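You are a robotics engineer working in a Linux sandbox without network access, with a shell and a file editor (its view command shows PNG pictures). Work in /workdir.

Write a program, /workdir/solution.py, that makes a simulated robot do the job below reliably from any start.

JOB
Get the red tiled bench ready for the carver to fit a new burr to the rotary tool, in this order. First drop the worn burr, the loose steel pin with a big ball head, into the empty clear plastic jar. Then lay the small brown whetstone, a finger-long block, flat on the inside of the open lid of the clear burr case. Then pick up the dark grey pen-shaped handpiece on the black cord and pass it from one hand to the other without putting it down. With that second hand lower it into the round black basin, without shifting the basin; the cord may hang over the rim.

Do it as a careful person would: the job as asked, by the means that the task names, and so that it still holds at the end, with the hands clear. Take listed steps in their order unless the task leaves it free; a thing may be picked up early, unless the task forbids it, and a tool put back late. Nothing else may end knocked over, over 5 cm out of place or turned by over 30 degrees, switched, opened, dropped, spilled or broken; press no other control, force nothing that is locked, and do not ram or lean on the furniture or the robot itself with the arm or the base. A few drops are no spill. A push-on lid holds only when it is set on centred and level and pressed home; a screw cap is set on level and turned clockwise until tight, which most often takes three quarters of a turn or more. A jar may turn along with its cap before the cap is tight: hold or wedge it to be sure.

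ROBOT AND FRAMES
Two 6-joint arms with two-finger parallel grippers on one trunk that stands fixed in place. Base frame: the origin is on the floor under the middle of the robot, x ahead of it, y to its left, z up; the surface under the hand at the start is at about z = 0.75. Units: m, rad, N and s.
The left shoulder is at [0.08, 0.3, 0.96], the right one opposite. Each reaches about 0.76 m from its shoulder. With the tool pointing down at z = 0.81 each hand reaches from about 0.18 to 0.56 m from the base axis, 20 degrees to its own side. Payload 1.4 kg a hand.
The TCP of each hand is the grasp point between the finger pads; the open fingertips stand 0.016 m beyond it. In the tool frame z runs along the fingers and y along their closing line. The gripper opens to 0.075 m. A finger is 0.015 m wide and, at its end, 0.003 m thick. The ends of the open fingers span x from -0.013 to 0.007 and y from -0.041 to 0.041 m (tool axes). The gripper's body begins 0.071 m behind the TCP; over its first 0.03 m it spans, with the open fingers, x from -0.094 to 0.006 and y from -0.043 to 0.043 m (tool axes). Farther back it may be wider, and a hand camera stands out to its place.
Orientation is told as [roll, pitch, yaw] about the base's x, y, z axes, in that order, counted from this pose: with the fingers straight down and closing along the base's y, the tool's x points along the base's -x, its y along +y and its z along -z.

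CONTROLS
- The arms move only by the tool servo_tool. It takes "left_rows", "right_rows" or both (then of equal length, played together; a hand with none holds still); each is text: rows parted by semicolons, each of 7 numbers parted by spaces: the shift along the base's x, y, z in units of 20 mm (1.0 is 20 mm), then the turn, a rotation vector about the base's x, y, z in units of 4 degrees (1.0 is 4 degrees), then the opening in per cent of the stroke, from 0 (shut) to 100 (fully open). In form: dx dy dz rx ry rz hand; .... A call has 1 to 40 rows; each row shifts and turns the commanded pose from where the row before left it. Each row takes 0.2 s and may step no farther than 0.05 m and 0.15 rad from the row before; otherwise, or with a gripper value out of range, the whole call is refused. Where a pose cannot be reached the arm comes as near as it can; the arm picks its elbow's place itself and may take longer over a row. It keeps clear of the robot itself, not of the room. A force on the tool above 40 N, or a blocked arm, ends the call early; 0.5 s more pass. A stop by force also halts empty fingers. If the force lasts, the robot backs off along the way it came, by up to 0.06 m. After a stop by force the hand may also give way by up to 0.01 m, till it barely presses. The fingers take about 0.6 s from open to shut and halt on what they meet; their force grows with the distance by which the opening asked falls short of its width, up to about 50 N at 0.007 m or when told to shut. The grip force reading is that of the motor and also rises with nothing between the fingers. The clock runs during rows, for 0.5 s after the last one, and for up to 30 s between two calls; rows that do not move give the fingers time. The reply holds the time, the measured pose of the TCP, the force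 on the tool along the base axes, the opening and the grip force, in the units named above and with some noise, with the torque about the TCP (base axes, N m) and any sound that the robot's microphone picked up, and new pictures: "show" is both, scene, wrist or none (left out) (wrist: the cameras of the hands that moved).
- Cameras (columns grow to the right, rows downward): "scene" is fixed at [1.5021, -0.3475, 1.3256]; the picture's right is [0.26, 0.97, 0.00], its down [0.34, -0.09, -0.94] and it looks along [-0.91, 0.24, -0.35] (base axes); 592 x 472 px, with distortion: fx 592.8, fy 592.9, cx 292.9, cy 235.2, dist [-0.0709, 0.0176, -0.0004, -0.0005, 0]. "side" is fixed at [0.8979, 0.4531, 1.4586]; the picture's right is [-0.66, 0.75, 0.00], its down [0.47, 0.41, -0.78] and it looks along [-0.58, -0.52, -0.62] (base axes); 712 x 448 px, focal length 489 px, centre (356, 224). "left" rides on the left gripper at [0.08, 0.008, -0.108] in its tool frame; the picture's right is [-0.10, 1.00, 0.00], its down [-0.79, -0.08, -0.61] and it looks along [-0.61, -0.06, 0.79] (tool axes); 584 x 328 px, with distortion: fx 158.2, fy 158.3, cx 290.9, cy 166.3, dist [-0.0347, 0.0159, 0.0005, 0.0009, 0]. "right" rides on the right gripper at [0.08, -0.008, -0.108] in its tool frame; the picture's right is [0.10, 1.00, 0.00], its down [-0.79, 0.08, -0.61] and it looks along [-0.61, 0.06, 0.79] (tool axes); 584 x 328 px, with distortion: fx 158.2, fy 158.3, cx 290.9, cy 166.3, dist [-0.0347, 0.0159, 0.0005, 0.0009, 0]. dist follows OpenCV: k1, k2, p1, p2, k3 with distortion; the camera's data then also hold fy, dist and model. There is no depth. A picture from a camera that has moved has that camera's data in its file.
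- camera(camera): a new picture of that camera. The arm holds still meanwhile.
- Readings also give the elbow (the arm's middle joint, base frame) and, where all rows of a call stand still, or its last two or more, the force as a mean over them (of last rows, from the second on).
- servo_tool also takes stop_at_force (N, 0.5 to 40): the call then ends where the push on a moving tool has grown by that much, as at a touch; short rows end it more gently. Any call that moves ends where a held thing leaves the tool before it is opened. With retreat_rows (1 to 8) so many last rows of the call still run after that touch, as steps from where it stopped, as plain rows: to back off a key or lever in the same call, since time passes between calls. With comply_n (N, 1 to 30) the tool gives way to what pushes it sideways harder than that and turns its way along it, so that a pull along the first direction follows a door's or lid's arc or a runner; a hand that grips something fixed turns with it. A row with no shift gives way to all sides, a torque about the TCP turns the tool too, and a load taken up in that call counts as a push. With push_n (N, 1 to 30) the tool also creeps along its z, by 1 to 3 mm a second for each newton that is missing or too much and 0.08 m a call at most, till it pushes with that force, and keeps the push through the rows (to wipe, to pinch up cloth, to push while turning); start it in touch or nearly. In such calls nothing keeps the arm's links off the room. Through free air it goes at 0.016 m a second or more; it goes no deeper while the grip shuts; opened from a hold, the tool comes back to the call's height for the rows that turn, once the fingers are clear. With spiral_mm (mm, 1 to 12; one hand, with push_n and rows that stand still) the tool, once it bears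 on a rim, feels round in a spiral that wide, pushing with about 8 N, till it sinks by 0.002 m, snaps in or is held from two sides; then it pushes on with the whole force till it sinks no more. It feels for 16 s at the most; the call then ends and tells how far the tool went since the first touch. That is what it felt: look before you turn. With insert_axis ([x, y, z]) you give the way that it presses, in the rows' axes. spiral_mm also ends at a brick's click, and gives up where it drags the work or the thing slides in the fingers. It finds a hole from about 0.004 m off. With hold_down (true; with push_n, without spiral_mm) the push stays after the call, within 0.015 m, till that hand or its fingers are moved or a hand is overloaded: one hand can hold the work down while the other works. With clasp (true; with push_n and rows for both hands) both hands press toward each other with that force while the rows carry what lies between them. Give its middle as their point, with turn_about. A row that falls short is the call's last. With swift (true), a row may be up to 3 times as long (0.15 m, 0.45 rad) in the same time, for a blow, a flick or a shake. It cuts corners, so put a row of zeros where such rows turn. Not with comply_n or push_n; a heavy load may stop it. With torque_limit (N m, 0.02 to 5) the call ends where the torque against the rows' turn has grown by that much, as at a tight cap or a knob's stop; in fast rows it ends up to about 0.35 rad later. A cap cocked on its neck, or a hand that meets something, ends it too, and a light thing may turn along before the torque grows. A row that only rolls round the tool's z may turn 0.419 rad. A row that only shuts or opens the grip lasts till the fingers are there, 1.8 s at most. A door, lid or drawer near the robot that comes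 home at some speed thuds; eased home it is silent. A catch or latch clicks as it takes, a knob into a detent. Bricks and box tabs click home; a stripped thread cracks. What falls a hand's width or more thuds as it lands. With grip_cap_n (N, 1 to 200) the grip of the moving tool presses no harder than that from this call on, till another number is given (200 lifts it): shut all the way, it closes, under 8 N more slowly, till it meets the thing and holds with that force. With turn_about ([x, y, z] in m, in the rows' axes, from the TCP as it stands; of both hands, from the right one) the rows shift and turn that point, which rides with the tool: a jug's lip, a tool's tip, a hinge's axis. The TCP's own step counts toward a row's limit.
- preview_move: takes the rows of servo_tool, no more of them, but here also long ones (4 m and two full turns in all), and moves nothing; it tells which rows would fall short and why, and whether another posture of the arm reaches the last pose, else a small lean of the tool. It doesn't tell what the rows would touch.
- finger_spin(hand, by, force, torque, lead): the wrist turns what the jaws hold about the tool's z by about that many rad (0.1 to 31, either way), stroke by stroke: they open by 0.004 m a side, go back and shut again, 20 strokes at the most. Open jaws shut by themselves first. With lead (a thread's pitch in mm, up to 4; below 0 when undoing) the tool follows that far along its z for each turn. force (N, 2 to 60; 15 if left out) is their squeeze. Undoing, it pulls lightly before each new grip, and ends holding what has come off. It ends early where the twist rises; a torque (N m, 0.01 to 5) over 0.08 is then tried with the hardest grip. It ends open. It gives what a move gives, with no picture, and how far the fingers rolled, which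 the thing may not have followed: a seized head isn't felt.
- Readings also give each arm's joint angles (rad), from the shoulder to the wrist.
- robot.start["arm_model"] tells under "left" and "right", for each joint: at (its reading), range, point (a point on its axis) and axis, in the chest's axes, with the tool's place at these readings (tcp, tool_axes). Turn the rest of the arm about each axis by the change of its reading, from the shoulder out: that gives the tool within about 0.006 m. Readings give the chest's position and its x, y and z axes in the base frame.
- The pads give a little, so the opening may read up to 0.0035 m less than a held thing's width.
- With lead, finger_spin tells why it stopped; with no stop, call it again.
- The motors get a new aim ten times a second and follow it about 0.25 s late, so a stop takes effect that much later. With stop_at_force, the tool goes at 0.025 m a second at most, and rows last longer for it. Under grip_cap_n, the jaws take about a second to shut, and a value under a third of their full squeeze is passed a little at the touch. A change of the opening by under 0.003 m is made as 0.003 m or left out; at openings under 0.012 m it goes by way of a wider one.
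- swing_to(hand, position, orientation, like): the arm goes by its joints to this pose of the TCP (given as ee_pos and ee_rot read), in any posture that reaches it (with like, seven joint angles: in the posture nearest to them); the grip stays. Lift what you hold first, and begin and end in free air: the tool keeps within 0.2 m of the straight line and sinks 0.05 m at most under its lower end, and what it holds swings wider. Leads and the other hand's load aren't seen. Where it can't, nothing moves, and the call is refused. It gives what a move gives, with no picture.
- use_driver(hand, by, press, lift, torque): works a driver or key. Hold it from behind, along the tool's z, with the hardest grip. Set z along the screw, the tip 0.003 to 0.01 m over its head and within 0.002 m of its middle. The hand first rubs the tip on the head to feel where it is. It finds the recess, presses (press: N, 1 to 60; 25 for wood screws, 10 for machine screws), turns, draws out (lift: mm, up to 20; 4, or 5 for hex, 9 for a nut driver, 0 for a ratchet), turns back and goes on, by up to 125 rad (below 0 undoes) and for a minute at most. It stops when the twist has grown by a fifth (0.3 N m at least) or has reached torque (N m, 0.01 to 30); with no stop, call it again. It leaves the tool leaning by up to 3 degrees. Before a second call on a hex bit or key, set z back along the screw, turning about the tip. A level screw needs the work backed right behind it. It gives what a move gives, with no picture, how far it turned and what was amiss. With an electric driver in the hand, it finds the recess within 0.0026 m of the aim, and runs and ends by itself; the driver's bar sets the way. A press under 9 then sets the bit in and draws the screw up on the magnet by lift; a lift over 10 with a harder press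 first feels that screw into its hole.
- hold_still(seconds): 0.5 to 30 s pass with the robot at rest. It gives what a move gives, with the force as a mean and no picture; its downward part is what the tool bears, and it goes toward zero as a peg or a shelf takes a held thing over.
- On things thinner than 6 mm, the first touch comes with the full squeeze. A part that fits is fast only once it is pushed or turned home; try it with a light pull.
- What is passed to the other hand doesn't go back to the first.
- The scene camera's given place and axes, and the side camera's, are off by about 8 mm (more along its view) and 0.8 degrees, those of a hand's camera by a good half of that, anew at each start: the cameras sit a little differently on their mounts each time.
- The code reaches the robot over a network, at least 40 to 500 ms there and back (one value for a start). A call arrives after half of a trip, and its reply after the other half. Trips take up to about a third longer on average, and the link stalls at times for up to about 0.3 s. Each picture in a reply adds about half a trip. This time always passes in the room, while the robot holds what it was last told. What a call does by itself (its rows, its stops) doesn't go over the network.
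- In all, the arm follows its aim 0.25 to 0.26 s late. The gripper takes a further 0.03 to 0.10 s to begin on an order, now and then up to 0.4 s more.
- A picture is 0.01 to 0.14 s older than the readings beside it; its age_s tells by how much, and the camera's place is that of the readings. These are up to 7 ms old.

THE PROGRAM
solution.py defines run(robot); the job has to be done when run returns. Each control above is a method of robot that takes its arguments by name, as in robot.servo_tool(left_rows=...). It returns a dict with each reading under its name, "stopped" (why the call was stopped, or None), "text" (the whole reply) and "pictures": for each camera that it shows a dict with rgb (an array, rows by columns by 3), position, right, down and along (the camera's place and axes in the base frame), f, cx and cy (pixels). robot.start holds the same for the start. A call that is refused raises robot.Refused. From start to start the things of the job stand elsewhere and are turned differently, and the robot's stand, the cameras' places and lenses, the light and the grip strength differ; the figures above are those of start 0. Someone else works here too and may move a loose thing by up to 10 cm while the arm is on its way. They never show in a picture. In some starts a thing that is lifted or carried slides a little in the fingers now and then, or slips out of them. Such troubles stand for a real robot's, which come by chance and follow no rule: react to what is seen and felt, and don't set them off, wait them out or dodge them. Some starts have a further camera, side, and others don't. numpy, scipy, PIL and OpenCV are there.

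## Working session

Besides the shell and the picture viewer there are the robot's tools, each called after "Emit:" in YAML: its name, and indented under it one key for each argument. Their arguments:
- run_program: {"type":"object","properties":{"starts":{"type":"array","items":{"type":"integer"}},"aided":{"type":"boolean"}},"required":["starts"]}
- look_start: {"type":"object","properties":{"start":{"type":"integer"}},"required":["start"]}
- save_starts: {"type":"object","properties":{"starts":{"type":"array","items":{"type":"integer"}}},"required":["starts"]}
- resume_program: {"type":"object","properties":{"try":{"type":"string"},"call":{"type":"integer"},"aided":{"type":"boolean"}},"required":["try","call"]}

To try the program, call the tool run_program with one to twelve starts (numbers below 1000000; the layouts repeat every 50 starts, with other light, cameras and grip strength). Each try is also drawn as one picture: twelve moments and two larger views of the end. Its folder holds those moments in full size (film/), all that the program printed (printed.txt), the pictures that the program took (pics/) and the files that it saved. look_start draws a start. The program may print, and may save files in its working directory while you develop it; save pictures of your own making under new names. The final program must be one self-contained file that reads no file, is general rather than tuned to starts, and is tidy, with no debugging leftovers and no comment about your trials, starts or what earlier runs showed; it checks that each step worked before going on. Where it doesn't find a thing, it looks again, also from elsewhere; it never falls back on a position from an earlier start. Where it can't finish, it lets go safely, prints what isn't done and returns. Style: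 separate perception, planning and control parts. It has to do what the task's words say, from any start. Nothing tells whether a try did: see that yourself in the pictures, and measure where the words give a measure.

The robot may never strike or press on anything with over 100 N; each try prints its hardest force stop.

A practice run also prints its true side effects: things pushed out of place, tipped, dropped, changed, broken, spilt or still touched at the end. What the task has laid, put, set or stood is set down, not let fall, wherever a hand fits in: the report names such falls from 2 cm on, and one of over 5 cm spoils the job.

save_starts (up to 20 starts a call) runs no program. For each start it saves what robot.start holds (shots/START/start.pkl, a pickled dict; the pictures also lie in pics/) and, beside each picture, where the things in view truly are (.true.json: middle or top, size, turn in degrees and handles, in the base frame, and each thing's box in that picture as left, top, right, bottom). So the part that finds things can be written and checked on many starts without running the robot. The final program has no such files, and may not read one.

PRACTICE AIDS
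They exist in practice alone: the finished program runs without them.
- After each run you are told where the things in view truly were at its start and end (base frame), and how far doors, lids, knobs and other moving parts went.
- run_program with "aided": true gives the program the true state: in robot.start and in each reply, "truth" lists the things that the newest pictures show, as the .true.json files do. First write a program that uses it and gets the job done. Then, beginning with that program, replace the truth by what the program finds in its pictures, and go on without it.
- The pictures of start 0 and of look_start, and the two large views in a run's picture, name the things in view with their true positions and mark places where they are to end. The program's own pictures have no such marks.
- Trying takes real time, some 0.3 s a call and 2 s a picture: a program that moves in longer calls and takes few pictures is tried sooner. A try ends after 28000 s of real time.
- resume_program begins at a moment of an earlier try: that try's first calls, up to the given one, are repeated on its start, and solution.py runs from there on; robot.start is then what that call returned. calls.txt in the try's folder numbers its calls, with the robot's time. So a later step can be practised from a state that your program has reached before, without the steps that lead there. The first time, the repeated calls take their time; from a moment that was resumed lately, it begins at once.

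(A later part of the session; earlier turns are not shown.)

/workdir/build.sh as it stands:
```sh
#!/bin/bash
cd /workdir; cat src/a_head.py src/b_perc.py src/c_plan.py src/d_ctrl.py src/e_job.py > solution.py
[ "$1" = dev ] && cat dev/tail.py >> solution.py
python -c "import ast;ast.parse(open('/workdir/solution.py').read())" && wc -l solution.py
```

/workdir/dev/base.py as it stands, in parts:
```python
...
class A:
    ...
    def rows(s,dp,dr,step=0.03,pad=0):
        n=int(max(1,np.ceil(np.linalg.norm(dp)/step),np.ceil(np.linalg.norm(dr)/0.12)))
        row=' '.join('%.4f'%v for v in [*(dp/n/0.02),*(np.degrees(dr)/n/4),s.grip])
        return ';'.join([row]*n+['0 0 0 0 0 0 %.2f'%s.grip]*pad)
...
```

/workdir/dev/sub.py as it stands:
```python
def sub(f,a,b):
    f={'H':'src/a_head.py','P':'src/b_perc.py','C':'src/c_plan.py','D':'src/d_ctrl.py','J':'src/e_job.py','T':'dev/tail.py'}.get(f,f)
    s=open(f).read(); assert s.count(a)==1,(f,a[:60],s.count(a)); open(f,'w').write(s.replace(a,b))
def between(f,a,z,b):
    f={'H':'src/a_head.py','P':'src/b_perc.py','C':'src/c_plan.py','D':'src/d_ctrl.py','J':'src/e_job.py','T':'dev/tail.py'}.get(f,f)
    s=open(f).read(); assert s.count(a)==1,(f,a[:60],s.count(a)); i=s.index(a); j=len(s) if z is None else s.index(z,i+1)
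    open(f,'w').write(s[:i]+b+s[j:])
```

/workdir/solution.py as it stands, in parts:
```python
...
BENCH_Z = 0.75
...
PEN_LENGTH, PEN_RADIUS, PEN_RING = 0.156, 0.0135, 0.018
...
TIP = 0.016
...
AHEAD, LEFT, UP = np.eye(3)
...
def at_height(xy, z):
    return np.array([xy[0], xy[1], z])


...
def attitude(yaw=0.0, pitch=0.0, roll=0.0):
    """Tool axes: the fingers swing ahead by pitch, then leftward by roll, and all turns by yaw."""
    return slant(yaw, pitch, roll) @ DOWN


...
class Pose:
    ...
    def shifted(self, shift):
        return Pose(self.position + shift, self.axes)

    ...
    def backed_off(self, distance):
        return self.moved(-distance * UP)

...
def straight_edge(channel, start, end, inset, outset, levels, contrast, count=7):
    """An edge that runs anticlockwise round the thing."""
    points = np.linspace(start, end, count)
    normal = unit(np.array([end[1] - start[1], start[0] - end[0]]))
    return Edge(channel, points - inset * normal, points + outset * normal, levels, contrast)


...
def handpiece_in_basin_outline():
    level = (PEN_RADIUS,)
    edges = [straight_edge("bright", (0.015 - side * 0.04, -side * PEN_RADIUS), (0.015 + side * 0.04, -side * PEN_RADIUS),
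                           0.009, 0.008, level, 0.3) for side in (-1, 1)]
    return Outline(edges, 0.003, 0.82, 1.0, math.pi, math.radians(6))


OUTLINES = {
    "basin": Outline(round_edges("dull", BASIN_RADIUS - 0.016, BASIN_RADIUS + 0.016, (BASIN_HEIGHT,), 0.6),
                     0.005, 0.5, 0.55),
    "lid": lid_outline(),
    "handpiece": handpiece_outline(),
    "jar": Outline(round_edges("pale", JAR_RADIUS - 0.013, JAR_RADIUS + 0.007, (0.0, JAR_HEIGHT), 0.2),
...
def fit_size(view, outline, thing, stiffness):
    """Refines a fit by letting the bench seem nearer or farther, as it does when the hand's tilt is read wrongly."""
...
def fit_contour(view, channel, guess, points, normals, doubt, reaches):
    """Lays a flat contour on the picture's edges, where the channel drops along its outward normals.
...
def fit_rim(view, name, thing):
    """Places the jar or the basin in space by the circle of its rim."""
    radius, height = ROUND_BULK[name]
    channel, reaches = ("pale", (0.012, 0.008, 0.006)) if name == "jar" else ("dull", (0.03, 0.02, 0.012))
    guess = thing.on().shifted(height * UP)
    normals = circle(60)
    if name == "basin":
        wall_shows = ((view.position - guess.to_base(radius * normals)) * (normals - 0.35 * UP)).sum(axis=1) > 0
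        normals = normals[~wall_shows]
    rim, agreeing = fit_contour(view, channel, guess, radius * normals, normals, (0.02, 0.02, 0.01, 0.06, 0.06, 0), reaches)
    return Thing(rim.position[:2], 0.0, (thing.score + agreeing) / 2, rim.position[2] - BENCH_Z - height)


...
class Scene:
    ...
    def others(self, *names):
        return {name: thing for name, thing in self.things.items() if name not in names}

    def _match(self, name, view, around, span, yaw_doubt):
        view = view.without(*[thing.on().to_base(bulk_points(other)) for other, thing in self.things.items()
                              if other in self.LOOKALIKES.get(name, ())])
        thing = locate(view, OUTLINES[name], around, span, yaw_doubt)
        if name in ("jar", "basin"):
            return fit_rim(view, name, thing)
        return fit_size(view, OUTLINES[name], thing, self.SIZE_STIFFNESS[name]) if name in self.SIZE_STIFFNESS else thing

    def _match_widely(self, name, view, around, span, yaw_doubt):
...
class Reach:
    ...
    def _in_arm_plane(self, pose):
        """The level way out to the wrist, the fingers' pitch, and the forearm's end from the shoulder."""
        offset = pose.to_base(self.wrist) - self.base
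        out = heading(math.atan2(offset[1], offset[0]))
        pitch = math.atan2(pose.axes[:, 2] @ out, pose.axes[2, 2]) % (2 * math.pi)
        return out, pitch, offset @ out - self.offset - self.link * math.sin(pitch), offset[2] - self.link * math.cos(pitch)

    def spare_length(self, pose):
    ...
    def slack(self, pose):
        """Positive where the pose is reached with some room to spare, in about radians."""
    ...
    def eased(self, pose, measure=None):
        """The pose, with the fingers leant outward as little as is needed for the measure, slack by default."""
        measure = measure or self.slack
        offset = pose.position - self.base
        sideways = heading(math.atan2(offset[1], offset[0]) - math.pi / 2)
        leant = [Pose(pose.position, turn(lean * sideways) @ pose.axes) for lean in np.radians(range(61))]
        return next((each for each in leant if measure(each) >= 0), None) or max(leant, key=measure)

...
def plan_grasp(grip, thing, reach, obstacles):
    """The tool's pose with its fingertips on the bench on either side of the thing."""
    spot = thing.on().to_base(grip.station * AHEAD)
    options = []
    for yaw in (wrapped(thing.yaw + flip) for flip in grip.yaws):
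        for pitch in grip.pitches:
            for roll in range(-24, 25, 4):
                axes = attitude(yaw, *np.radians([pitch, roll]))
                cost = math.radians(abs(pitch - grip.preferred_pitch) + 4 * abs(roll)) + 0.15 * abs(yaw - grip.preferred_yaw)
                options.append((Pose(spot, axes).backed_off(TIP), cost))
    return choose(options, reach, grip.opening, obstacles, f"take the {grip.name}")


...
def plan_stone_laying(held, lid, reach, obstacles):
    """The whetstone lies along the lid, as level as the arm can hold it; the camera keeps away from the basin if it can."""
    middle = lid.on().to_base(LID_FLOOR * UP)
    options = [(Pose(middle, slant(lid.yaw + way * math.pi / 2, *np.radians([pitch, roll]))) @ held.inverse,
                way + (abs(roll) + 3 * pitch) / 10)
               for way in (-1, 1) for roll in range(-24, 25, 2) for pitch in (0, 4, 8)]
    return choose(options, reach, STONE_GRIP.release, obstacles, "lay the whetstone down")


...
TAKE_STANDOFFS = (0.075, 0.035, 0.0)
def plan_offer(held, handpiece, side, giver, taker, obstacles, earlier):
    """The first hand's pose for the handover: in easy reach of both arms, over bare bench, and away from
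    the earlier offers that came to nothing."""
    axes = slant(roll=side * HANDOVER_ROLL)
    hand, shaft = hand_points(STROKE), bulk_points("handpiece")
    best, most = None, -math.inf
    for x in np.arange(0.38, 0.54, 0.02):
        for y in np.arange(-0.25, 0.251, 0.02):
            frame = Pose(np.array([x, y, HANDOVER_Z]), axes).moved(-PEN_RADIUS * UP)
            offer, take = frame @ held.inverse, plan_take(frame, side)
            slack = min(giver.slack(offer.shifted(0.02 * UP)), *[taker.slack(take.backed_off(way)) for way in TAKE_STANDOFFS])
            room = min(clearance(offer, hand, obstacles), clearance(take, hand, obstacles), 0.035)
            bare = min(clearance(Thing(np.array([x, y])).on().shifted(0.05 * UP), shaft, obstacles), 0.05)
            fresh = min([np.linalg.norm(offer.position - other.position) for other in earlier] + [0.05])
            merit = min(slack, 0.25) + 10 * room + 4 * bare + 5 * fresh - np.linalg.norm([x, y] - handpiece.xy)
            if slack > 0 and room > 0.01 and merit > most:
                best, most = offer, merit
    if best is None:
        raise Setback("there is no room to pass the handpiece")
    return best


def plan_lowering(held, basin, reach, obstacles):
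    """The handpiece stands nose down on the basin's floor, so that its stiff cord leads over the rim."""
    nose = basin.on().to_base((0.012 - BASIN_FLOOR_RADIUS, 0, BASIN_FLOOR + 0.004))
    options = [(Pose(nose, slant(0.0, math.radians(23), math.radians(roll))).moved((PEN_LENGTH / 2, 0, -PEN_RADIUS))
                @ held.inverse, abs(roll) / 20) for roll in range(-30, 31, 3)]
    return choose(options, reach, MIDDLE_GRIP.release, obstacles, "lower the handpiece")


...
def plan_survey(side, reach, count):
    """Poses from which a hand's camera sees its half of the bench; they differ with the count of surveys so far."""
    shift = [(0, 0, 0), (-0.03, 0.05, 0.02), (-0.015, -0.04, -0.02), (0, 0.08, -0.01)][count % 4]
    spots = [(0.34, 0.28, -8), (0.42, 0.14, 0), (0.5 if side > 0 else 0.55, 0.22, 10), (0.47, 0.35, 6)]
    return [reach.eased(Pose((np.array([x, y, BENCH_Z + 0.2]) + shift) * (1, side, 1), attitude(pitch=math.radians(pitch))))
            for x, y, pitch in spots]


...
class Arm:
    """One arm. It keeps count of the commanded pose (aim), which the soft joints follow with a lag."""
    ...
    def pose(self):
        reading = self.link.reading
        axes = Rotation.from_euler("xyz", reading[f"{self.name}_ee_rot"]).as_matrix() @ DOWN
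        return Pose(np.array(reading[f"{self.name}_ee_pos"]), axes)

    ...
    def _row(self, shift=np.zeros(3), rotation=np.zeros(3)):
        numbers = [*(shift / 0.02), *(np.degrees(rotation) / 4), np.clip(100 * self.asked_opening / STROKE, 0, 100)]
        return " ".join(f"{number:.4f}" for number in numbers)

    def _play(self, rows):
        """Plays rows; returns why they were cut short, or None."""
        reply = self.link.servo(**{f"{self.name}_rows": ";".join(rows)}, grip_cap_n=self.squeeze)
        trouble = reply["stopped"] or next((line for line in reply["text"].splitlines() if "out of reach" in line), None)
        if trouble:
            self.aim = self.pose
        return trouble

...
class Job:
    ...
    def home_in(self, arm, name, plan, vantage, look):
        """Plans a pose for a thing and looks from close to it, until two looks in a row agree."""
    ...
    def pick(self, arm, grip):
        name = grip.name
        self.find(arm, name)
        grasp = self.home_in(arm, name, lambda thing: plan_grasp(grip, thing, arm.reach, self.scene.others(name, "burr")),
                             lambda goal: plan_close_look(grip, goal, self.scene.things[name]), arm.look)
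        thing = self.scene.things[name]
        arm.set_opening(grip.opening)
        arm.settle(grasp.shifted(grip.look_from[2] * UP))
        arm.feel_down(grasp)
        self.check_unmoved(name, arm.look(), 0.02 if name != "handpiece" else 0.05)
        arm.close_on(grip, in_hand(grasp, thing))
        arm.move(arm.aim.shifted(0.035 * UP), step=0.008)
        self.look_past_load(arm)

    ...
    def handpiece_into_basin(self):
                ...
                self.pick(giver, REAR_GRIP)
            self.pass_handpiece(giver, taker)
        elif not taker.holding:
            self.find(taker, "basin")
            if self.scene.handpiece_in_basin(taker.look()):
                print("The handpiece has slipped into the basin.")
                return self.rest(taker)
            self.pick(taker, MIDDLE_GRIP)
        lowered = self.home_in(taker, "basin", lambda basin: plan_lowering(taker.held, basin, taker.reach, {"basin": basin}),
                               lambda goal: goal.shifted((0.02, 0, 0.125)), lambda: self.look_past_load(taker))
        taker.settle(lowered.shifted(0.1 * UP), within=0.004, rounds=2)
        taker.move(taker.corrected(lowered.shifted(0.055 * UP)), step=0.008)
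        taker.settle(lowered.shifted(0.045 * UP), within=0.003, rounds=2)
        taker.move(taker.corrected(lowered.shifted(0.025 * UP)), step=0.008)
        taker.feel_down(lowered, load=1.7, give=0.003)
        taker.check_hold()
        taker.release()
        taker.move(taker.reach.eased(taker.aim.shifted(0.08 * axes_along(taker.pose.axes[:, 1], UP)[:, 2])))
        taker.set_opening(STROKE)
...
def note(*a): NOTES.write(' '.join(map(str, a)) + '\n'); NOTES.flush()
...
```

```bash
cd /workdir; cp -r src dev/src_017; python - <<'E'
import sys; sys.path.insert(0,'dev')
from sub import *
sub('P','''    level = (PEN_RADIUS,)
    edges = [straight_edge("bright", (0.015 - side * 0.04, -side * PEN_RADIUS), (0.015 + side * 0.04, -side * PEN_RADIUS),
                           0.009, 0.008, level, 0.3) for side in (-1, 1)]
''','''    flanks = [[(0.015 + end * side * 0.04, -side * PEN_RADIUS) for end in (-1, 1)] for side in (-1, 1)]
    edges = [straight_edge("bright", *flank, 0.009, 0.008, (PEN_RADIUS,), 0.3) for flank in flanks]
''')
sub('P','''    rim, agreeing = fit_contour(view, channel, guess, radius * normals, normals, (0.02, 0.02, 0.01, 0.06, 0.06, 0), reaches)
''','''    doubt = (0.02, 0.02, 0.01, 0.06, 0.06, 0)
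    rim, agreeing = fit_contour(view, channel, guess, radius * normals, normals, doubt, reaches)
''')
sub('P','''        return fit_size(view, OUTLINES[name], thing, self.SIZE_STIFFNESS[name]) if name in self.SIZE_STIFFNESS else thing
''','''        if name in self.SIZE_STIFFNESS:
            return fit_size(view, OUTLINES[name], thing, self.SIZE_STIFFNESS[name])
        return thing
''')
sub('C','''        return out, pitch, offset @ out - self.offset - self.link * math.sin(pitch), offset[2] - self.link * math.cos(pitch)
''','''        radial = offset @ out - self.offset - self.link * math.sin(pitch)
        return out, pitch, radial, offset[2] - self.link * math.cos(pitch)
''')
sub('C','''                cost = math.radians(abs(pitch - grip.preferred_pitch) + 4 * abs(roll)) + 0.15 * abs(yaw - grip.preferred_yaw)
                options.append((Pose(spot, axes).backed_off(TIP), cost))
''','''                lean = math.radians(abs(pitch - grip.preferred_pitch) + 4 * abs(roll))
                options.append((Pose(spot, axes).backed_off(TIP), lean + 0.15 * abs(yaw - grip.preferred_yaw)))
''')
sub('C','''    """The whetstone lies along the lid, as level as the arm can hold it; the camera keeps away from the basin if it can."""''',
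'''    """The whetstone lies along the lid, as level as the arm can hold it, and best with the camera to the left."""''')
sub('C','''            slack = min(giver.slack(offer.shifted(0.02 * UP)), *[taker.slack(take.backed_off(way)) for way in TAKE_STANDOFFS])
''','''            slack = min(giver.slack(offer.shifted(0.02 * UP)),
                        *[taker.slack(take.backed_off(way)) for way in TAKE_STANDOFFS])
''')
sub('C','''    return [reach.eased(Pose((np.array([x, y, BENCH_Z + 0.2]) + shift) * (1, side, 1), attitude(pitch=math.radians(pitch))))
            for x, y, pitch in spots]
''','''    return [reach.eased(Pose((at_height(xy, BENCH_Z + 0.2) + shift) * (1, side, 1), attitude(0.0, math.radians(pitch))))
            for *xy, pitch in spots]
''')
sub('D','''        trouble = reply["stopped"] or next((line for line in reply["text"].splitlines() if "out of reach" in line), None)
''','''        shortfalls = (line for line in reply["text"].splitlines() if "out of reach" in line)
        trouble = reply["stopped"] or next(shortfalls, None)
''')
sub('J','''        grasp = self.home_in(arm, name, lambda thing: plan_grasp(grip, thing, arm.reach, self.scene.others(name, "burr")),
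''','''        grasp = self.home_in(arm, name,
                             lambda thing: plan_grasp(grip, thing, arm.reach, self.scene.others(name, "burr")),
''')
sub('J','''        lowered = self.home_in(taker, "basin", lambda basin: plan_lowering(taker.held, basin, taker.reach, {"basin": basin}),
''','''        lowered = self.home_in(taker, "basin",
                               lambda basin: plan_lowering(taker.held, basin, taker.reach, {"basin": basin}),
''')
E
awk 'length>120{print FILENAME":"FNR": "length}' src/*.py; ./build.sh
python - <<'E'
import ast,re,collections
src=open('/workdir/solution.py').read()
t=ast.parse(src)
defs=set()
for n in ast.walk(t):
    if isinstance(n,(ast.FunctionDef,ast.ClassDef)): defs.add(n.name)
    if isinstance(n,ast.Name) and isinstance(n.ctx,ast.Store): defs.add(n.id)
    if isinstance(n,ast.Attribute) and isinstance(n.ctx,ast.Store): defs.add(n.attr)
    if isinstance(n,ast.arg): defs.add(n.arg)
words=collections.Counter(re.findall(r'\w+',src))
print([d for d in defs if words[d]<2])
# unused locals / args
for f in ast.walk(t):
    if isinstance(f,ast.FunctionDef):
        st={n.id for n in ast.walk(f) if isinstance(n,ast.Name) and isinstance(n.ctx,ast.Store)}|{a.arg for a in f.args.args}
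        ld={n.id for n in ast.walk(f) if isinstance(n,ast.Name) and isinstance(n.ctx,ast.Load)}
        u=st-ld-{'_','self'}
        if u: print(f.name,u)
E
```

```text
1421 solution.py
['__matmul__', 'run']
```

```bash
cd /workdir; cat > dev/faults.py <<'E'


# ---- development only: drops made by opening the fingers, to try the recovery paths ----
_play0 = Arm._play
FAULTS = {'burr': ('burr', 'find', 0.6), 'giver': ('handpiece', 'pass_handpiece', 0.3), 'taker': ('handpiece', 'home_in', 0.15)}
def _play(self, rows):
    fr = sys._getframe(1); names = []
    while fr: names.append(fr.f_code.co_name); fr = fr.f_back
    for key, (name, tag, share) in list(FAULTS.items()):
        if self.holding and self.grip.name == name and tag in names and 'pick' not in names and len(rows) > 4:
            del FAULTS[key]
            _play0(self, rows[:max(1, int(share * len(rows)))])
            self.asked_opening = self.grip.release if key != 'burr' else 0.012
            _play0(self, [self._row()] * 6)
            self.asked_opening = 0.0
            _play0(self, [self._row()] * 5)
            self.aim = self.pose
            note('FAULT', key, self.pose.position.round(3), self.opening)
            return 'the held thing left the tool'
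    return _play0(self, rows)
Arm._play = _play
E
./build.sh dev; cat dev/faults.py >> solution.py
```

```text
1498 solution.py
```

Emit:
run_program:
  starts: [4,8,12,17]
  aided: true

```text
start 4: the program ran to its end; ended at 347 s after 207 calls; force stops 0; side effects: none; picture: runs/018_start4/film.png
truly, at the start (base frame, m): round burr middle [0.406, -0.12, 0.753], turned -90.0 degrees; plastic jar top [0.5, -0.3, 0.753], turned -90.0 degrees; small whetstone middle [0.311, 0.322, 0.757], turned -140.0 degrees; burr case lid top [0.513, 0.28, 0.754], turned -90.0 degrees; rotary handpiece middle [0.54, -0.16, 0.763], turned -90.0 degrees; black rubber basin top [0.52, 0.07, 0.754], turned -90.0 degrees; plastic jar middle [0.5, -0.3, 0.797], turned -90.0 degrees; collet ring middle [0.541, -0.16, 0.763], turned to 0.0 degrees (shut 0.0, open 60.0); handpiece rest middle [0.66, -0.4, 0.765], turned -90.0 degrees; handpiece cord middle [0.696, -0.237, 0.757]; black rubber basin middle [0.52, 0.07, 0.786], turned -90.0 degrees; burr case lid middle [0.513, 0.28, 0.753], turned to 180.0 degrees (shut 0.0, open 180.0); pale stick offcut middle [0.786, -0.158, 0.756], turned -68.0 degrees; power switch middle [0.837, -0.366, 0.842], turned to -14.0 degrees (shut -14.0, open 14.0)
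truly, at the end (base frame, m): round burr middle [0.432, -0.202, 0.753], turned -89.0 degrees; plastic jar top [0.5, -0.3, 0.753], turned -90.0 degrees; small whetstone middle [0.311, 0.322, 0.757], turned -140.0 degrees; burr case lid top [0.513, 0.28, 0.754], turned -90.0 degrees; rotary handpiece middle [0.54, -0.16, 0.763], turned -90.0 degrees; black rubber basin top [0.52, 0.07, 0.754], turned -90.0 degrees; plastic jar middle [0.5, -0.3, 0.797], turned -90.0 degrees; burr case lid middle [0.513, 0.28, 0.753], turned to 180.0 degrees (shut 0.0, open 180.0); glue bottle middle [0.45, 0.5, 0.799], turned -90.0 degrees; collet ring middle [0.541, -0.16, 0.763], turned to 0.0 degrees (shut 0.0, open 60.0); burr rack middle [0.58, 0.28, 0.762], turned to 38.7 degrees (shut 0.0, open 75.0); flame burr middle [0.59, 0.306, 0.77], turned -90.0 degrees; ball burr middle [0.589, 0.294, 0.769], turned -90.0 degrees; drum burr middle [0.59, 0.3, 0.77], turned -90.0 degrees; cone burr middle [0.59, 0.283, 0.77], turned -90.0 degrees; flame burr middle [0.59, 0.277, 0.77], turned -90.0 degrees
truly, parts that move: collet ring turns from 0 (shut) to 60 (open) degrees: 0 at the start, 0 to 0 on the way, 0 at the end; burr case lid turns from 0 (shut) to 180 (open) degrees: 180 at the start, 180 to 180 on the way, 180 at the end; power switch turns from -14 (shut) to 14 (open) degrees: -14 at the start, -14 to -14 on the way, -14 at the end; direction switch slides from 0 (shut) to 16 (open) mm: 0 at the start, 0 to 0 on the way, 0 at the end; speed dial turns from 0 (shut) to 270 (open) degrees: 0 at the start, 0 to 0 on the way, 0 at the end; burr rack turns from 0 (shut) to 75 (open) degrees: 38.7 at the start, 38.7 to 38.7 on the way, 38.7 at the end
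Setback in dropping the burr into the jar: the right arm stopped: the held thing left the tool.
Setback in dropping the burr into the jar: the burr isn't in the right hand.
Setback in dropping the burr into the jar: the burr isn't in the right hand.
Setback in dropping the burr into the jar: the burr isn't in the right hand.
Setback in dropping the burr into the jar: the burr isn't in the right hand.
Setback in dropping the burr into the jar: the burr isn't in the right hand.
Not done: dropping the burr into the jar; laying the whetstone on the lid; passing the handpiece and lowering it into the basin.

start 8: the program ran to its end; ended at 577 s after 347 calls; force stops 0; side effects: handpiece was dropped, not set down; rotary handpiece was let fall 10 cm into its place; picture: runs/018_start8/film.png
truly, at the start (base frame, m): round burr middle [0.356, -0.12, 0.753], turned -90.0 degrees; plastic jar top [0.45, -0.3, 0.753], turned -90.0 degrees; small whetstone middle [0.296, 0.287, 0.757], turned 180.0 degrees; burr case lid top [0.463, 0.28, 0.754], turned -90.0 degrees; rotary handpiece middle [0.49, -0.16, 0.763], turned -90.0 degrees; black rubber basin top [0.47, 0.07, 0.754], turned -90.0 degrees; plastic jar middle [0.45, -0.3, 0.797], turned -90.0 degrees; collet ring middle [0.491, -0.16, 0.763], turned to 0.0 degrees (shut 0.0, open 60.0); handpiece rest middle [0.61, -0.4, 0.765], turned -90.0 degrees; handpiece cord middle [0.646, -0.237, 0.757]; black rubber basin middle [0.47, 0.07, 0.786], turned -90.0 degrees; burr case lid middle [0.463, 0.28, 0.753], turned to 180.0 degrees (shut 0.0, open 180.0); pale stick offcut middle [0.736, -0.158, 0.756], turned -68.0 degrees; power switch middle [0.787, -0.366, 0.842], turned to -14.0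 degrees (shut -14.0, open 14.0); needle burr middle [0.543, 0.231, 0.772], turned -90.0 degrees; ball burr middle [0.542, 0.237, 0.771], turned -90.0 degrees
truly, at the end (base frame, m): round burr middle [0.456, -0.306, 0.757], turned -86.0 degrees; plastic jar top [0.451, -0.3, 0.753], turned -90.0 degrees; small whetstone middle [0.457, 0.284, 0.761], turned 88.0 degrees; burr case lid top [0.465, 0.281, 0.754], turned -90.0 degrees; rotary handpiece middle [0.426, -0.142, 0.764], turned -69.0 degrees; black rubber basin top [0.47, 0.07, 0.754], turned -90.0 degrees; plastic jar middle [0.451, -0.3, 0.797], turned -90.0 degrees; burr case lid middle [0.465, 0.281, 0.753], turned to 180.0 degrees (shut 0.0, open 180.0); collet ring middle [0.427, -0.142, 0.764], turned to 0.0 degrees (shut 0.0, open 60.0); glue bottle middle [0.4, 0.5, 0.799], turned -90.0 degrees; burr rack middle [0.532, 0.281, 0.762], turned to 38.5 degrees (shut 0.0, open 75.0); ball burr middle [0.541, 0.295, 0.769], turned -90.0 degrees; needle burr middle [0.545, 0.289, 0.772], turned -90.0 degrees; drum burr middle [0.542, 0.301, 0.77], turned -90.0 degrees; cone burr middle [0.545, 0.312, 0.772], turned -91.0 degrees; drum burr middle [0.545, 0.272, 0.772], turned -90.0 degrees
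truly, parts that move: collet ring turns from 0 (shut) to 60 (open) degrees: 0 at the start, 0 to 0 on the way, 0 at the end; burr case lid turns from 0 (shut) to 180 (open) degrees: 180 at the start, 180 to 180 on the way, 180 at the end; power switch turns from -14 (shut) to 14 (open) degrees: -14 at the start, -14 to -14 on the way, -14 at the end; speed dial turns from 0 (shut) to 270 (open) degrees: 0 at the start, 0 to 0 on the way, 0 at the end; direction switch slides from 0 (shut) to 16 (open) mm: 0 at the start, 0 to 0 on the way, 0 at the end; burr rack turns from 0 (shut) to 75 (open) degrees: 38.7 at the start, 38.5 to 38.7 on the way, 38.5 at the end; burr case lid turns from 0 (shut) to 180 (open) degrees: 180 at the start, 180 to 180 on the way, 180 at the end; burr case lid turns from 0 (shut) to 180 (open) degrees: 180 at the start, 180 to 180 on the way, 180 at the end
Setback in dropping the burr into the jar: the right arm stopped: the held thing left the tool.
Setback in passing the handpiece and lowering it into the basin: the right arm stopped: the held thing left the tool.
Setback in passing the handpiece and lowering it into the basin: the left arm stopped: the held thing left the tool.
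Setback in passing the handpiece and lowering it into the basin: the handpiece isn't in the left hand.
Setback in passing the handpiece and lowering it into the basin: the handpiece isn't in the left hand.
Setback in passing the handpiece and lowering it into the basin: the handpiece isn't in the left hand.
Setback in passing the handpiece and lowering it into the basin: the handpiece isn't in the left hand.
Not done: passing the handpiece and lowering it into the basin.

start 12: the program ran to its end; ended at 327 s after 180 calls; force stops 0; side effects: burr round on the floor; picture: runs/018_start12/film.png
truly, at the start (base frame, m): round burr middle [0.406, -0.12, 0.753], turned -90.0 degrees; plastic jar top [0.5, -0.3, 0.753], turned -90.0 degrees; small whetstone middle [0.392, 0.243, 0.757], turned -172.0 degrees; burr case lid top [0.513, 0.28, 0.754], turned -90.0 degrees; rotary handpiece middle [0.54, -0.16, 0.763], turned -90.0 degrees; black rubber basin top [0.52, 0.07, 0.754], turned -90.0 degrees; plastic jar middle [0.5, -0.3, 0.797], turned -90.0 degrees; collet ring middle [0.541, -0.16, 0.763], turned to 0.0 degrees (shut 0.0, open 60.0); handpiece rest middle [0.66, -0.4, 0.765], turned -90.0 degrees; handpiece cord middle [0.696, -0.237, 0.757]; black rubber basin middle [0.52, 0.07, 0.786], turned -90.0 degrees; burr case lid middle [0.513, 0.28, 0.753], turned to 180.0 degrees (shut 0.0, open 180.0); pale stick offcut middle [0.786, -0.158, 0.756], turned -68.0 degrees; power switch middle [0.837, -0.366, 0.842], turned to -14.0 degrees (shut -14.0, open 14.0)
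truly, at the end (base frame, m): round burr middle [-0.152, -0.235, 0.003], turned -85.0 degrees; plastic jar top [0.5, -0.3, 0.753], turned -90.0 degrees; small whetstone middle [0.392, 0.243, 0.757], turned -172.0 degrees; burr case lid top [0.513, 0.28, 0.754], turned -90.0 degrees; rotary handpiece middle [0.54, -0.16, 0.763], turned -90.0 degrees; black rubber basin top [0.52, 0.07, 0.754], turned -90.0 degrees; plastic jar middle [0.5, -0.3, 0.797], turned -90.0 degrees; burr case lid middle [0.513, 0.28, 0.753], turned to 180.0 degrees (shut 0.0, open 180.0); glue bottle middle [0.45, 0.5, 0.799], turned -90.0 degrees; burr rack middle [0.58, 0.28, 0.762], turned to 38.7 degrees (shut 0.0, open 75.0); collet ring middle [0.541, -0.16, 0.763], turned to 0.0 degrees (shut 0.0, open 60.0); needle burr middle [0.593, 0.289, 0.772], turned -90.0 degrees; ball burr middle [0.589, 0.294, 0.769], turned -90.0 degrees; flame burr middle [0.59, 0.277, 0.77], turned -90.0 degrees; cone burr middle [0.593, 0.312, 0.772], turned -90.0 degrees; ball burr middle [0.589, 0.265, 0.769], turned -90.0 degrees
truly, parts that move: collet ring turns from 0 (shut) to 60 (open) degrees: 0 at the start, 0 to 0 on the way, 0 at the end; burr case lid turns from 0 (shut) to 180 (open) degrees: 180 at the start, 180 to 180 on the way, 180 at the end; power switch turns from -14 (shut) to 14 (open) degrees: -14 at the start, -14 to -14 on the way, -14 at the end; direction switch slides from 0 (shut) to 16 (open) mm: 0 at the start, 0 to 0 on the way, 0 at the end; speed dial turns from 0 (shut) to 270 (open) degrees: 0 at the start, 0 to 0 on the way, 0 at the end; burr rack turns from 0 (shut) to 75 (open) degrees: 38.7 at the start, 38.7 to 38.7 on the way, 38.7 at the end
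Setback in dropping the burr into the jar: the right arm stopped: the held thing left the tool.
Setback in dropping the burr into the jar: the burr is nowhere to be seen.
Setback in dropping the burr into the jar: the burr is nowhere to be seen.
Setback in dropping the burr into the jar: the burr is nowhere to be seen.
Setback in dropping the burr into the jar: the burr is nowhere to be seen.
Setback in dropping the burr into the jar: the burr is nowhere to be seen.
Not done: dropping the burr into the jar; laying the whetstone on the lid; passing the handpiece and lowering it into the basin.

start 17: the program ran to its end; ended at 410 s after 244 calls; force stops 0; side effects: none; picture: runs/018_start17/film.png
truly, at the start (base frame, m): round burr middle [0.406, -0.17, 0.753], turned -90.0 degrees; plastic jar top [0.5, -0.35, 0.753], turned -90.0 degrees; small whetstone middle [0.365, 0.289, 0.757], turned 88.0 degrees; burr case lid top [0.513, 0.23, 0.754], turned -90.0 degrees; rotary handpiece middle [0.54, -0.21, 0.763], turned -90.0 degrees; black rubber basin top [0.52, 0.02, 0.754], turned -90.0 degrees; glue bottle middle [0.45, 0.45, 0.799], turned -90.0 degrees; burr case lid middle [0.513, 0.23, 0.753], turned to 180.0 degrees (shut 0.0, open 180.0); plastic jar middle [0.5, -0.35, 0.797], turned -90.0 degrees; marking scriber middle [0.38, 0.533, 0.759], turned -90.0 degrees; drum burr middle [0.593, 0.279, 0.772], turned -90.0 degrees; flame burr middle [0.59, 0.256, 0.77], turned -90.0 degrees; cone burr middle [0.593, 0.262, 0.772], turned -90.0 degrees; drum burr middle [0.59, 0.25, 0.77], turned -90.0 degrees; burr rack middle [0.58, 0.23, 0.762], turned to 38.7 degrees (shut 0.0, open 75.0); ball burr middle [0.589, 0.244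, 0.769], turned -90.0 degrees
truly, at the end (base frame, m): round burr middle [0.494, -0.348, 0.757], turned -87.0 degrees; plastic jar top [0.499, -0.35, 0.753], turned -90.0 degrees; small whetstone middle [0.513, 0.233, 0.761], turned 91.0 degrees; burr case lid top [0.512, 0.23, 0.754], turned -90.0 degrees; rotary handpiece middle [0.55, 0.033, 0.787], turned -99.0 degrees; black rubber basin top [0.544, 0.027, 0.754], turned -72.0 degrees; plastic jar middle [0.499, -0.35, 0.797], turned -90.0 degrees; glue bottle middle [0.45, 0.45, 0.799], turned -90.0 degrees; burr case lid middle [0.511, 0.23, 0.753], turned to 180.0 degrees (shut 0.0, open 180.0); needle burr middle [0.59, 0.268, 0.771], turned -90.0 degrees; ball burr middle [0.59, 0.274, 0.771], turned -90.0 degrees; flame burr middle [0.589, 0.256, 0.77], turned -89.0 degrees; drum burr middle [0.592, 0.279, 0.772], turned -90.0 degrees; burr rack middle [0.578, 0.23, 0.762], turned to 38.3 degrees (shut 0.0, open 75.0); cone burr middle [0.592, 0.262, 0.772], turned -90.0 degrees; drum burr middle [0.588, 0.25, 0.77], turned -90.0 degrees
truly, parts that move: burr case lid turns from 0 (shut) to 180 (open) degrees: 180 at the start, 180 to 180 on the way, 180 at the end; burr rack turns from 0 (shut) to 75 (open) degrees: 38.7 at the start, 38.3 to 38.7 on the way, 38.3 at the end; collet ring turns from 0 (shut) to 60 (open) degrees: 0 at the start, 0 to 0.3 on the way, 0 at the end; power switch turns from -14 (shut) to 14 (open) degrees: -14 at the start, -14 to -14 on the way, -14 at the end; burr case lid turns from 0 (shut) to 180 (open) degrees: 180 at the start, 180 to 180 on the way, 180 at the end
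Setback in dropping the burr into the jar: the right arm stopped: the held thing left the tool.
Setback in passing the handpiece and lowering it into the basin: the right arm stopped: the held thing left the tool.
Setback in passing the handpiece and lowering it into the basin: the left arm stopped: the held thing left the tool.
Done.
```

```bash
cd /workdir; sed -n '10,60p' runs/018_start4/notes.txt | cut -c1-170; echo; grep -n -A60 'FAULT giver' runs/018_start8/notes.txt | cut -c1-170
```

```text
22 track burr pick/find/spot [ 0.41  -0.112] 3 s=0.99 rise=0 err=[4. 8.] 3
24 track burr pick/home_in [ 0.406 -0.112] 4 s=0.99 rise=0 err=[0. 8.] 4
44 slid burr [ 4.  0. 16.] by -6.4 op 0.0015
46 burr_into_jar/find/spot heard: thud
FAULT burr [ 0.447 -0.2    0.917] 0.0
47 !! Setback in dropping the burr into the jar: the right arm stopped: the held thing left the tool.
56 track burr pick/find/spot [ 0.432 -0.199] -5 s=0.83 rise=0 err=[-0.  3.] -6
58 track burr pick/home_in [ 0.454 -0.196] 10 s=0.85 rise=0 err=[22.  6.] 9
60 track burr pick/home_in [ 0.401 -0.203] 20 s=0.89 rise=0 err=[-31.  -1.] 19
62 track burr pick/home_in [ 0.414 -0.2  ] 12 s=0.88 rise=0 err=[-18.   2.] 11
64 track burr pick/home_in [ 0.392 -0.207] 22 s=0.90 rise=0 err=[-40.  -5.] 21
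66 track burr pick/home_in [ 0.4   -0.203] 19 s=0.88 rise=0 err=[-32.  -1.] 18
81 !! Setback in dropping the burr into the jar: the burr isn't in the right hand.
90 track burr pick/find/spot [ 0.403 -0.203] 18 s=0.86 rise=0 err=[-29.  -1.] 17
92 track burr pick/home_in [ 0.394 -0.205] 23 s=0.90 rise=0 err=[-38.  -3.] 22
94 track burr pick/home_in [ 0.393 -0.205] 23 s=0.91 rise=0 err=[-39.  -3.] 22
109 !! Setback in dropping the burr into the jar: the burr isn't in the right hand.
118 track burr pick/find/spot [ 0.412 -0.201] 13 s=0.82 rise=0 err=[-20.   1.] 12
120 track burr pick/home_in [ 0.394 -0.205] 23 s=0.89 rise=0 err=[-38.  -3.] 22
122 track burr pick/home_in [ 0.394 -0.205] 22 s=0.90 rise=0 err=[-38.  -3.] 21
137 !! Setback in dropping the burr into the jar: the burr isn't in the right hand.
146 track burr pick/find/spot [ 0.402 -0.204] 19 s=0.85 rise=0 err=[-30.  -2.] 18
148 track burr pick/home_in [ 0.394 -0.205] 22 s=0.90 rise=0 err=[-38.  -3.] 21
165 !! Setback in dropping the burr into the jar: the burr isn't in the right hand.
174 track burr pick/find/spot [ 0.403 -0.204] 19 s=0.85 rise=0 err=[-29.  -2.] 18
176 track burr pick/home_in [ 0.394 -0.205] 22 s=0.90 rise=0 err=[-38.  -3.] 21
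178 track burr pick/home_in [ 0.394 -0.205] 23 s=0.91 rise=0 err=[-38.  -3.] 22
194 !! Setback in dropping the burr into the jar: the burr isn't in the right hand.
207 !! Not done: dropping the burr into the jar; laying the whetstone on the lid; passing the handpiece and lowering it into the basin.
time 346.5 calls 208

44:FAULT giver [ 0.544 -0.157  0.809] 0.0
45-153 !! Setback in passing the handpiece and lowering it into the basin: the right arm stopped: the held thing left the tool.
46-162 track handpiece pick/find/spot [ 0.493 -0.166] 5 s=0.93 rise=0 err=[ 6. -2.] 4
47-164 track handpiece pick/home_in [ 0.489 -0.164] 4 s=0.89 rise=0 err=[ 2. -0.] 3
48-183 op 0.0281
49-191 sight at [ 13. -35.  72.] moved [ 12. -40.  -4.] axis [ 2. 12.]
50-193 sight at [-4. -2. 34.] moved [ 4. -0.  0.] axis [0. 9.]
51-195 sight at [-1.  0. -2.] moved [1. 1. 0.] axis [-0. 10.]
52-FAULT taker [ 0.394 -0.128  0.909] 0.0
53-204 !! Setback in passing the handpiece and lowering it into the basin: the left arm stopped: the held thing left the tool.
54-213 track basin find/spot [0.501 0.038] 0 s=0.61 rise=35 err=[ 31. -32.] 0
55-214 shows HANDPIECE_IN_BASIN 0.29
56-216 track handpiece pick/find/spot [ 0.429 -0.177] 24 s=0.92 rise=0 err=[  3. -35.] 3
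57-217 handpiece_into_basin/pick/home_in/approach left hand out of reach, approached as far as the arm can: row 15 (row 15: the arm would meet the other arm; short by 0.0
58-218 track handpiece pick/home_in [ 0.419 -0.177] 23 s=0.76 rise=0 err=[ -7. -35.] 2
59-220 handpiece_into_basin/pick left hand out of reach, approached as far as the arm can: row 1 (row 1: the arm would meet the other arm; short by 0.01 m and 0.017 rad)
60-221 handpiece_into_basin/pick left hand out of reach, approached as far as the arm can: row 1 (row 1: the arm would meet the other arm; short by 0.008 m and 0.017 rad)
61-222 handpiece_into_basin/pick left hand out of reach, approached as far as the arm can: row 1 (row 1: the arm would meet the other arm; short by 0.01 m and 0.017 rad)
62-223 handpiece_into_basin/pick/feel_down left hand out of reach, approached as far as the arm can: row 1 (row 1: the arm would meet the other arm; short by 0.008 m and 
63-237 !! Setback in passing the handpiece and lowering it into the basin: the handpiece isn't in the left hand.
64-238 recover right hand out of reach, approached as far as the arm can: row 1 (row 1: the arm would meet the other arm; short by 0.008 m and 0.0 rad)
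65-244 recover/rest left hand out of reach, approached as far as the arm can: row 3 (row 3: the arm can't take that pose from this posture; short by 0.008 m and 0.0 rad)
66-246 track basin find/spot [0.475 0.048] 0 s=0.75 rise=7 err=[  5. -22.] 0
67-247 shows HANDPIECE_IN_BASIN 0.4
68-249 track handpiece pick/find/spot [ 0.423 -0.177] 23 s=0.74 rise=0 err=[ -3. -35.] 2
69-250 handpiece_into_basin/pick/home_in/approach left hand out of reach, approached as far as the arm can: row 14 (row 14: the arm would meet the other arm; short by 0.0
70-251 track handpiece pick/home_in [ 0.417 -0.176] 23 s=0.81 rise=0 err=[ -9. -34.] 2
71-253 handpiece_into_basin/pick left hand out of reach, approached as far as the arm can: row 1 (row 1: the arm would meet the other arm; short by 0.009 m and 0.0 rad)
72-254 handpiece_into_basin/pick left hand out of reach, approached as far as the arm can: row 1 (row 1: the arm would meet the other arm; short by 0.008 m and 0.0 rad)
73-255 handpiece_into_basin/pick left hand out of reach, approached as far as the arm can: row 1 (row 1: the arm would meet the other arm; short by 0.009 m and 0.0 rad)
74-256 handpiece_into_basin/pick/feel_down left hand out of reach, approached as far as the arm can: row 1 (row 1: the arm would meet the other arm; short by 0.008 m and 
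75-268 !! Setback in passing the handpiece and lowering it into the basin: the handpiece isn't in the left hand.
76-269 recover right hand out of reach, approached as far as the arm can: row 1 (row 1: the arm would meet the other arm; short by 0.006 m and 0.0 rad)
77-277 track basin find/spot [0.482 0.041] 0 s=0.79 rise=19 err=[ 12. -29.] 0
78-278 shows HANDPIECE_IN_BASIN 0.38
79-280 track handpiece pick/find/spot [ 0.426 -0.181] 24 s=0.74 rise=0 err=[ -0. -39.] 3
80-281 handpiece_into_basin/pick/home_in/approach left hand out of reach, approached as far as the arm can: row 15 (row 15: the arm would meet the other arm; short by 0.0
81-282 track handpiece pick/home_in [ 0.423 -0.176] 23 s=0.77 rise=0 err=[ -3. -34.] 2
82-284 handpiece_into_basin/pick left hand out of reach, approached as far as the arm can: row 1 (row 1: the arm would meet the other arm; short by 0.009 m and 0.0 rad)
83-285 handpiece_into_basin/pick left hand out of reach, approached as far as the arm can: row 1 (row 1: the arm would meet the other arm; short by 0.01 m and 0.0 rad)
84-286 handpiece_into_basin/pick left hand out of reach, approached as far as the arm can: row 1 (row 1: the arm would meet the other arm; short by 0.009 m and 0.0 rad)
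85-287 handpiece_into_basin/pick/feel_down left hand out of reach, approached as far as the arm can: row 1 (row 1: the arm would meet the other arm; short by 0.007 m and 
86-301 !! Setback in passing the handpiece and lowering it into the basin: the handpiece isn't in the left hand.
87-302 recover right hand out of reach, approached as far as the arm can: row 1 (row 1: the arm would meet the other arm; short by 0.008 m and 0.0 rad)
88-310 track basin find/spot [0.474 0.046] 0 s=0.84 rise=10 err=[  4. -24.] 0
89-311 shows HANDPIECE_IN_BASIN 0.32
90-313 track handpiece pick/find/spot [ 0.428 -0.179] 22 s=0.82 rise=0 err=[  2. -37.] 1
91-314 handpiece_into_basin/pick/home_in/approach left hand out of reach, approached as far as the arm can: row 15 (row 15: the arm would meet the other arm; short by 0.0
92-315 track handpiece pick/home_in [ 0.421 -0.176] 23 s=0.79 rise=0 err=[ -5. -34.] 2
93-317 handpiece_into_basin/pick left hand out of reach, approached as far as the arm can: row 1 (row 1: the arm would meet the other arm; short by 0.009 m and 0.0 rad)
94-318 handpiece_into_basin/pick left hand out of reach, approached as far as the arm can: row 1 (row 1: the arm would meet the other arm; short by 0.009 m and 0.0 rad)
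95-319 handpiece_into_basin/pick left hand out of reach, approached as far as the arm can: row 1 (row 1: the arm would meet the other arm; short by 0.009 m and 0.0 rad)
96-320 handpiece_into_basin/pick/feel_down left hand out of reach, approached as far as the arm can: row 1 (row 1: the arm would meet the other arm; short by 0.008 m and 
97-334 !! Setback in passing the handpiece and lowering it into the basin: the handpiece isn't in the left hand.
98-335 recover right hand out of reach, approached as far as the arm can: row 1 (row 1: the arm would meet the other arm; short by 0.007 m and 0.0 rad)
99-341 recover/rest left hand out of reach, approached as far as the arm can: row 3 (row 3: the arm can't take that pose from this posture; short by 0.009 m and 0.0 rad)
100-347 !! Not done: passing the handpiece and lowering it into the basin.
101-time 577.1 calls 348
```

```bash
cd /workdir; grep -n -A60 'FAULT giver' runs/018_start17/notes.txt | cut -c1-170; grep -A8 'FAULT burr' runs/018_start1[27]/notes.txt runs/018_start8/notes.txt | cut -c1-170
```

```text
41:FAULT giver [ 0.583 -0.212  0.808] 0.0
42-147 !! Setback in passing the handpiece and lowering it into the basin: the right arm stopped: the held thing left the tool.
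43-156 track handpiece pick/find/spot [ 0.534 -0.208] -2 s=0.92 rise=0 err=[-1. -1.] -3
44-158 track handpiece pick/home_in [ 0.532 -0.205] -2 s=0.91 rise=0 err=[-3.  2.] -3
45-175 op 0.0281
46-182 sight at [-3. 17. 75.] moved [-3. 12.  0.] axis [ 1. 12.]
47-184 sight at [-6. -6. 35.] moved [-1. -2.  1.] axis [-0.  8.]
48-186 sight at [-5.  0. -1.] moved [-0. -1. -0.] axis [-0. 10.]
49-FAULT taker [ 0.402 -0.162  0.893] 0.0
50-195 !! Setback in passing the handpiece and lowering it into the basin: the left arm stopped: the held thing left the tool.
51-204 track basin find/spot [0.512 0.027] 0 s=0.86 rise=0 err=[-8.  7.] 0
52-205 shows HANDPIECE_IN_BASIN 0.25
53-207 track handpiece pick/find/spot [ 0.372 -0.183] 34 s=0.93 rise=0 err=[-3. 10.] 2
54-209 track handpiece pick/home_in [ 0.372 -0.187] 32 s=0.86 rise=0 err=[-3.  6.] -0
55-222 op 0.0254
56-224 op 0.0254
57-224 track basin home_in/look_past_load [0.539 0.034] 0 s=0.65 rise=-2 err=[-5.  7.] 0
58-226 op 0.0254
59-226 track basin home_in/look_past_load [0.54  0.033] 0 s=0.60 rise=-1 err=[-4.  6.] 0
60-243 track basin confirm [0.536 0.034] 0 s=0.83 rise=-1 err=[-8.  7.] 0
61-243 shows HANDPIECE_IN_BASIN 1.0
62-244 !! Done.
63-time 409.8 calls 245
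runs/018_start12/notes.txt:FAULT burr [ 0.439 -0.209  0.917] 0.0
runs/018_start12/notes.txt-42 !! Setback in dropping the burr into the jar: the right arm stopped: the held thing left the tool.
runs/018_start12/notes.txt-51 track burr pick/find/spot NONE
runs/018_start12/notes.txt-53 track burr pick/find/spot NONE
runs/018_start12/notes.txt-55 track burr pick/find/spot NONE
runs/018_start12/notes.txt-57 track burr pick/find/spot NONE
runs/018_start12/notes.txt-59 track burr pick/find/spot NONE
runs/018_start12/notes.txt-68 search burr NONE
runs/018_start12/notes.txt-68 !! Setback in dropping the burr into the jar: the burr is nowhere to be seen.
--
runs/018_start17/notes.txt:FAULT burr [ 0.447 -0.259  0.916] 0.0
runs/018_start17/notes.txt-42 !! Setback in dropping the burr into the jar: the right arm stopped: the held thing left the tool.
runs/018_start17/notes.txt-51 track burr pick/find/spot [ 0.373 -0.258] -1 s=0.91 rise=0 err=[-0.  5.] -3
runs/018_start17/notes.txt-53 track burr pick/home_in [ 0.373 -0.261] -1 s=0.90 rise=0 err=[0. 2.] -3
runs/018_start17/notes.txt-66 slid burr [ 4.  0. 15.] by -6.1 op 0.0014
runs/018_start17/notes.txt-68 track jar find/spot [ 0.497 -0.351] 0 s=0.82 rise=0 err=[-3. -1.] 0
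runs/018_start17/notes.txt-70 slid burr [ 3.  0. 15.] by 1.4 op 0.0014
runs/018_start17/notes.txt-70 track jar home_in/look_past_load [ 0.5   -0.349] 0 s=0.73 rise=-1 err=[0. 1.] 0
runs/018_start17/notes.txt-74 slid burr [ 3.  0. 15.] by unseen op 0.0014
--
runs/018_start8/notes.txt:FAULT burr [ 0.393 -0.2    0.912] 0.0
runs/018_start8/notes.txt-42 !! Setback in dropping the burr into the jar: the right arm stopped: the held thing left the tool.
runs/018_start8/notes.txt-51 track burr pick/find/spot [ 0.376 -0.145] 77 s=0.97 rise=0 err=[ 3. -8.] 4
runs/018_start8/notes.txt-53 track burr pick/home_in [ 0.381 -0.128] 76 s=0.98 rise=0 err=[8. 9.] 3
runs/018_start8/notes.txt-55 track burr pick/home_in [ 0.38  -0.128] 77 s=0.97 rise=0 err=[7. 9.] 4
runs/018_start8/notes.txt-69 slid burr [-1. -0. 16.] by -0.9 op 0.0014
runs/018_start8/notes.txt-71 track jar find/spot [ 0.448 -0.31 ] 0 s=0.76 rise=-0 err=[ -2. -10.] 0
runs/018_start8/notes.txt-73 slid burr [-1. -0. 16.] by unseen op 0.0014
runs/018_start8/notes.txt-73 track jar home_in/look_past_load [ 0.451 -0.305] 0 s=0.63 rise=2 err=[ 1. -5.] 0
```

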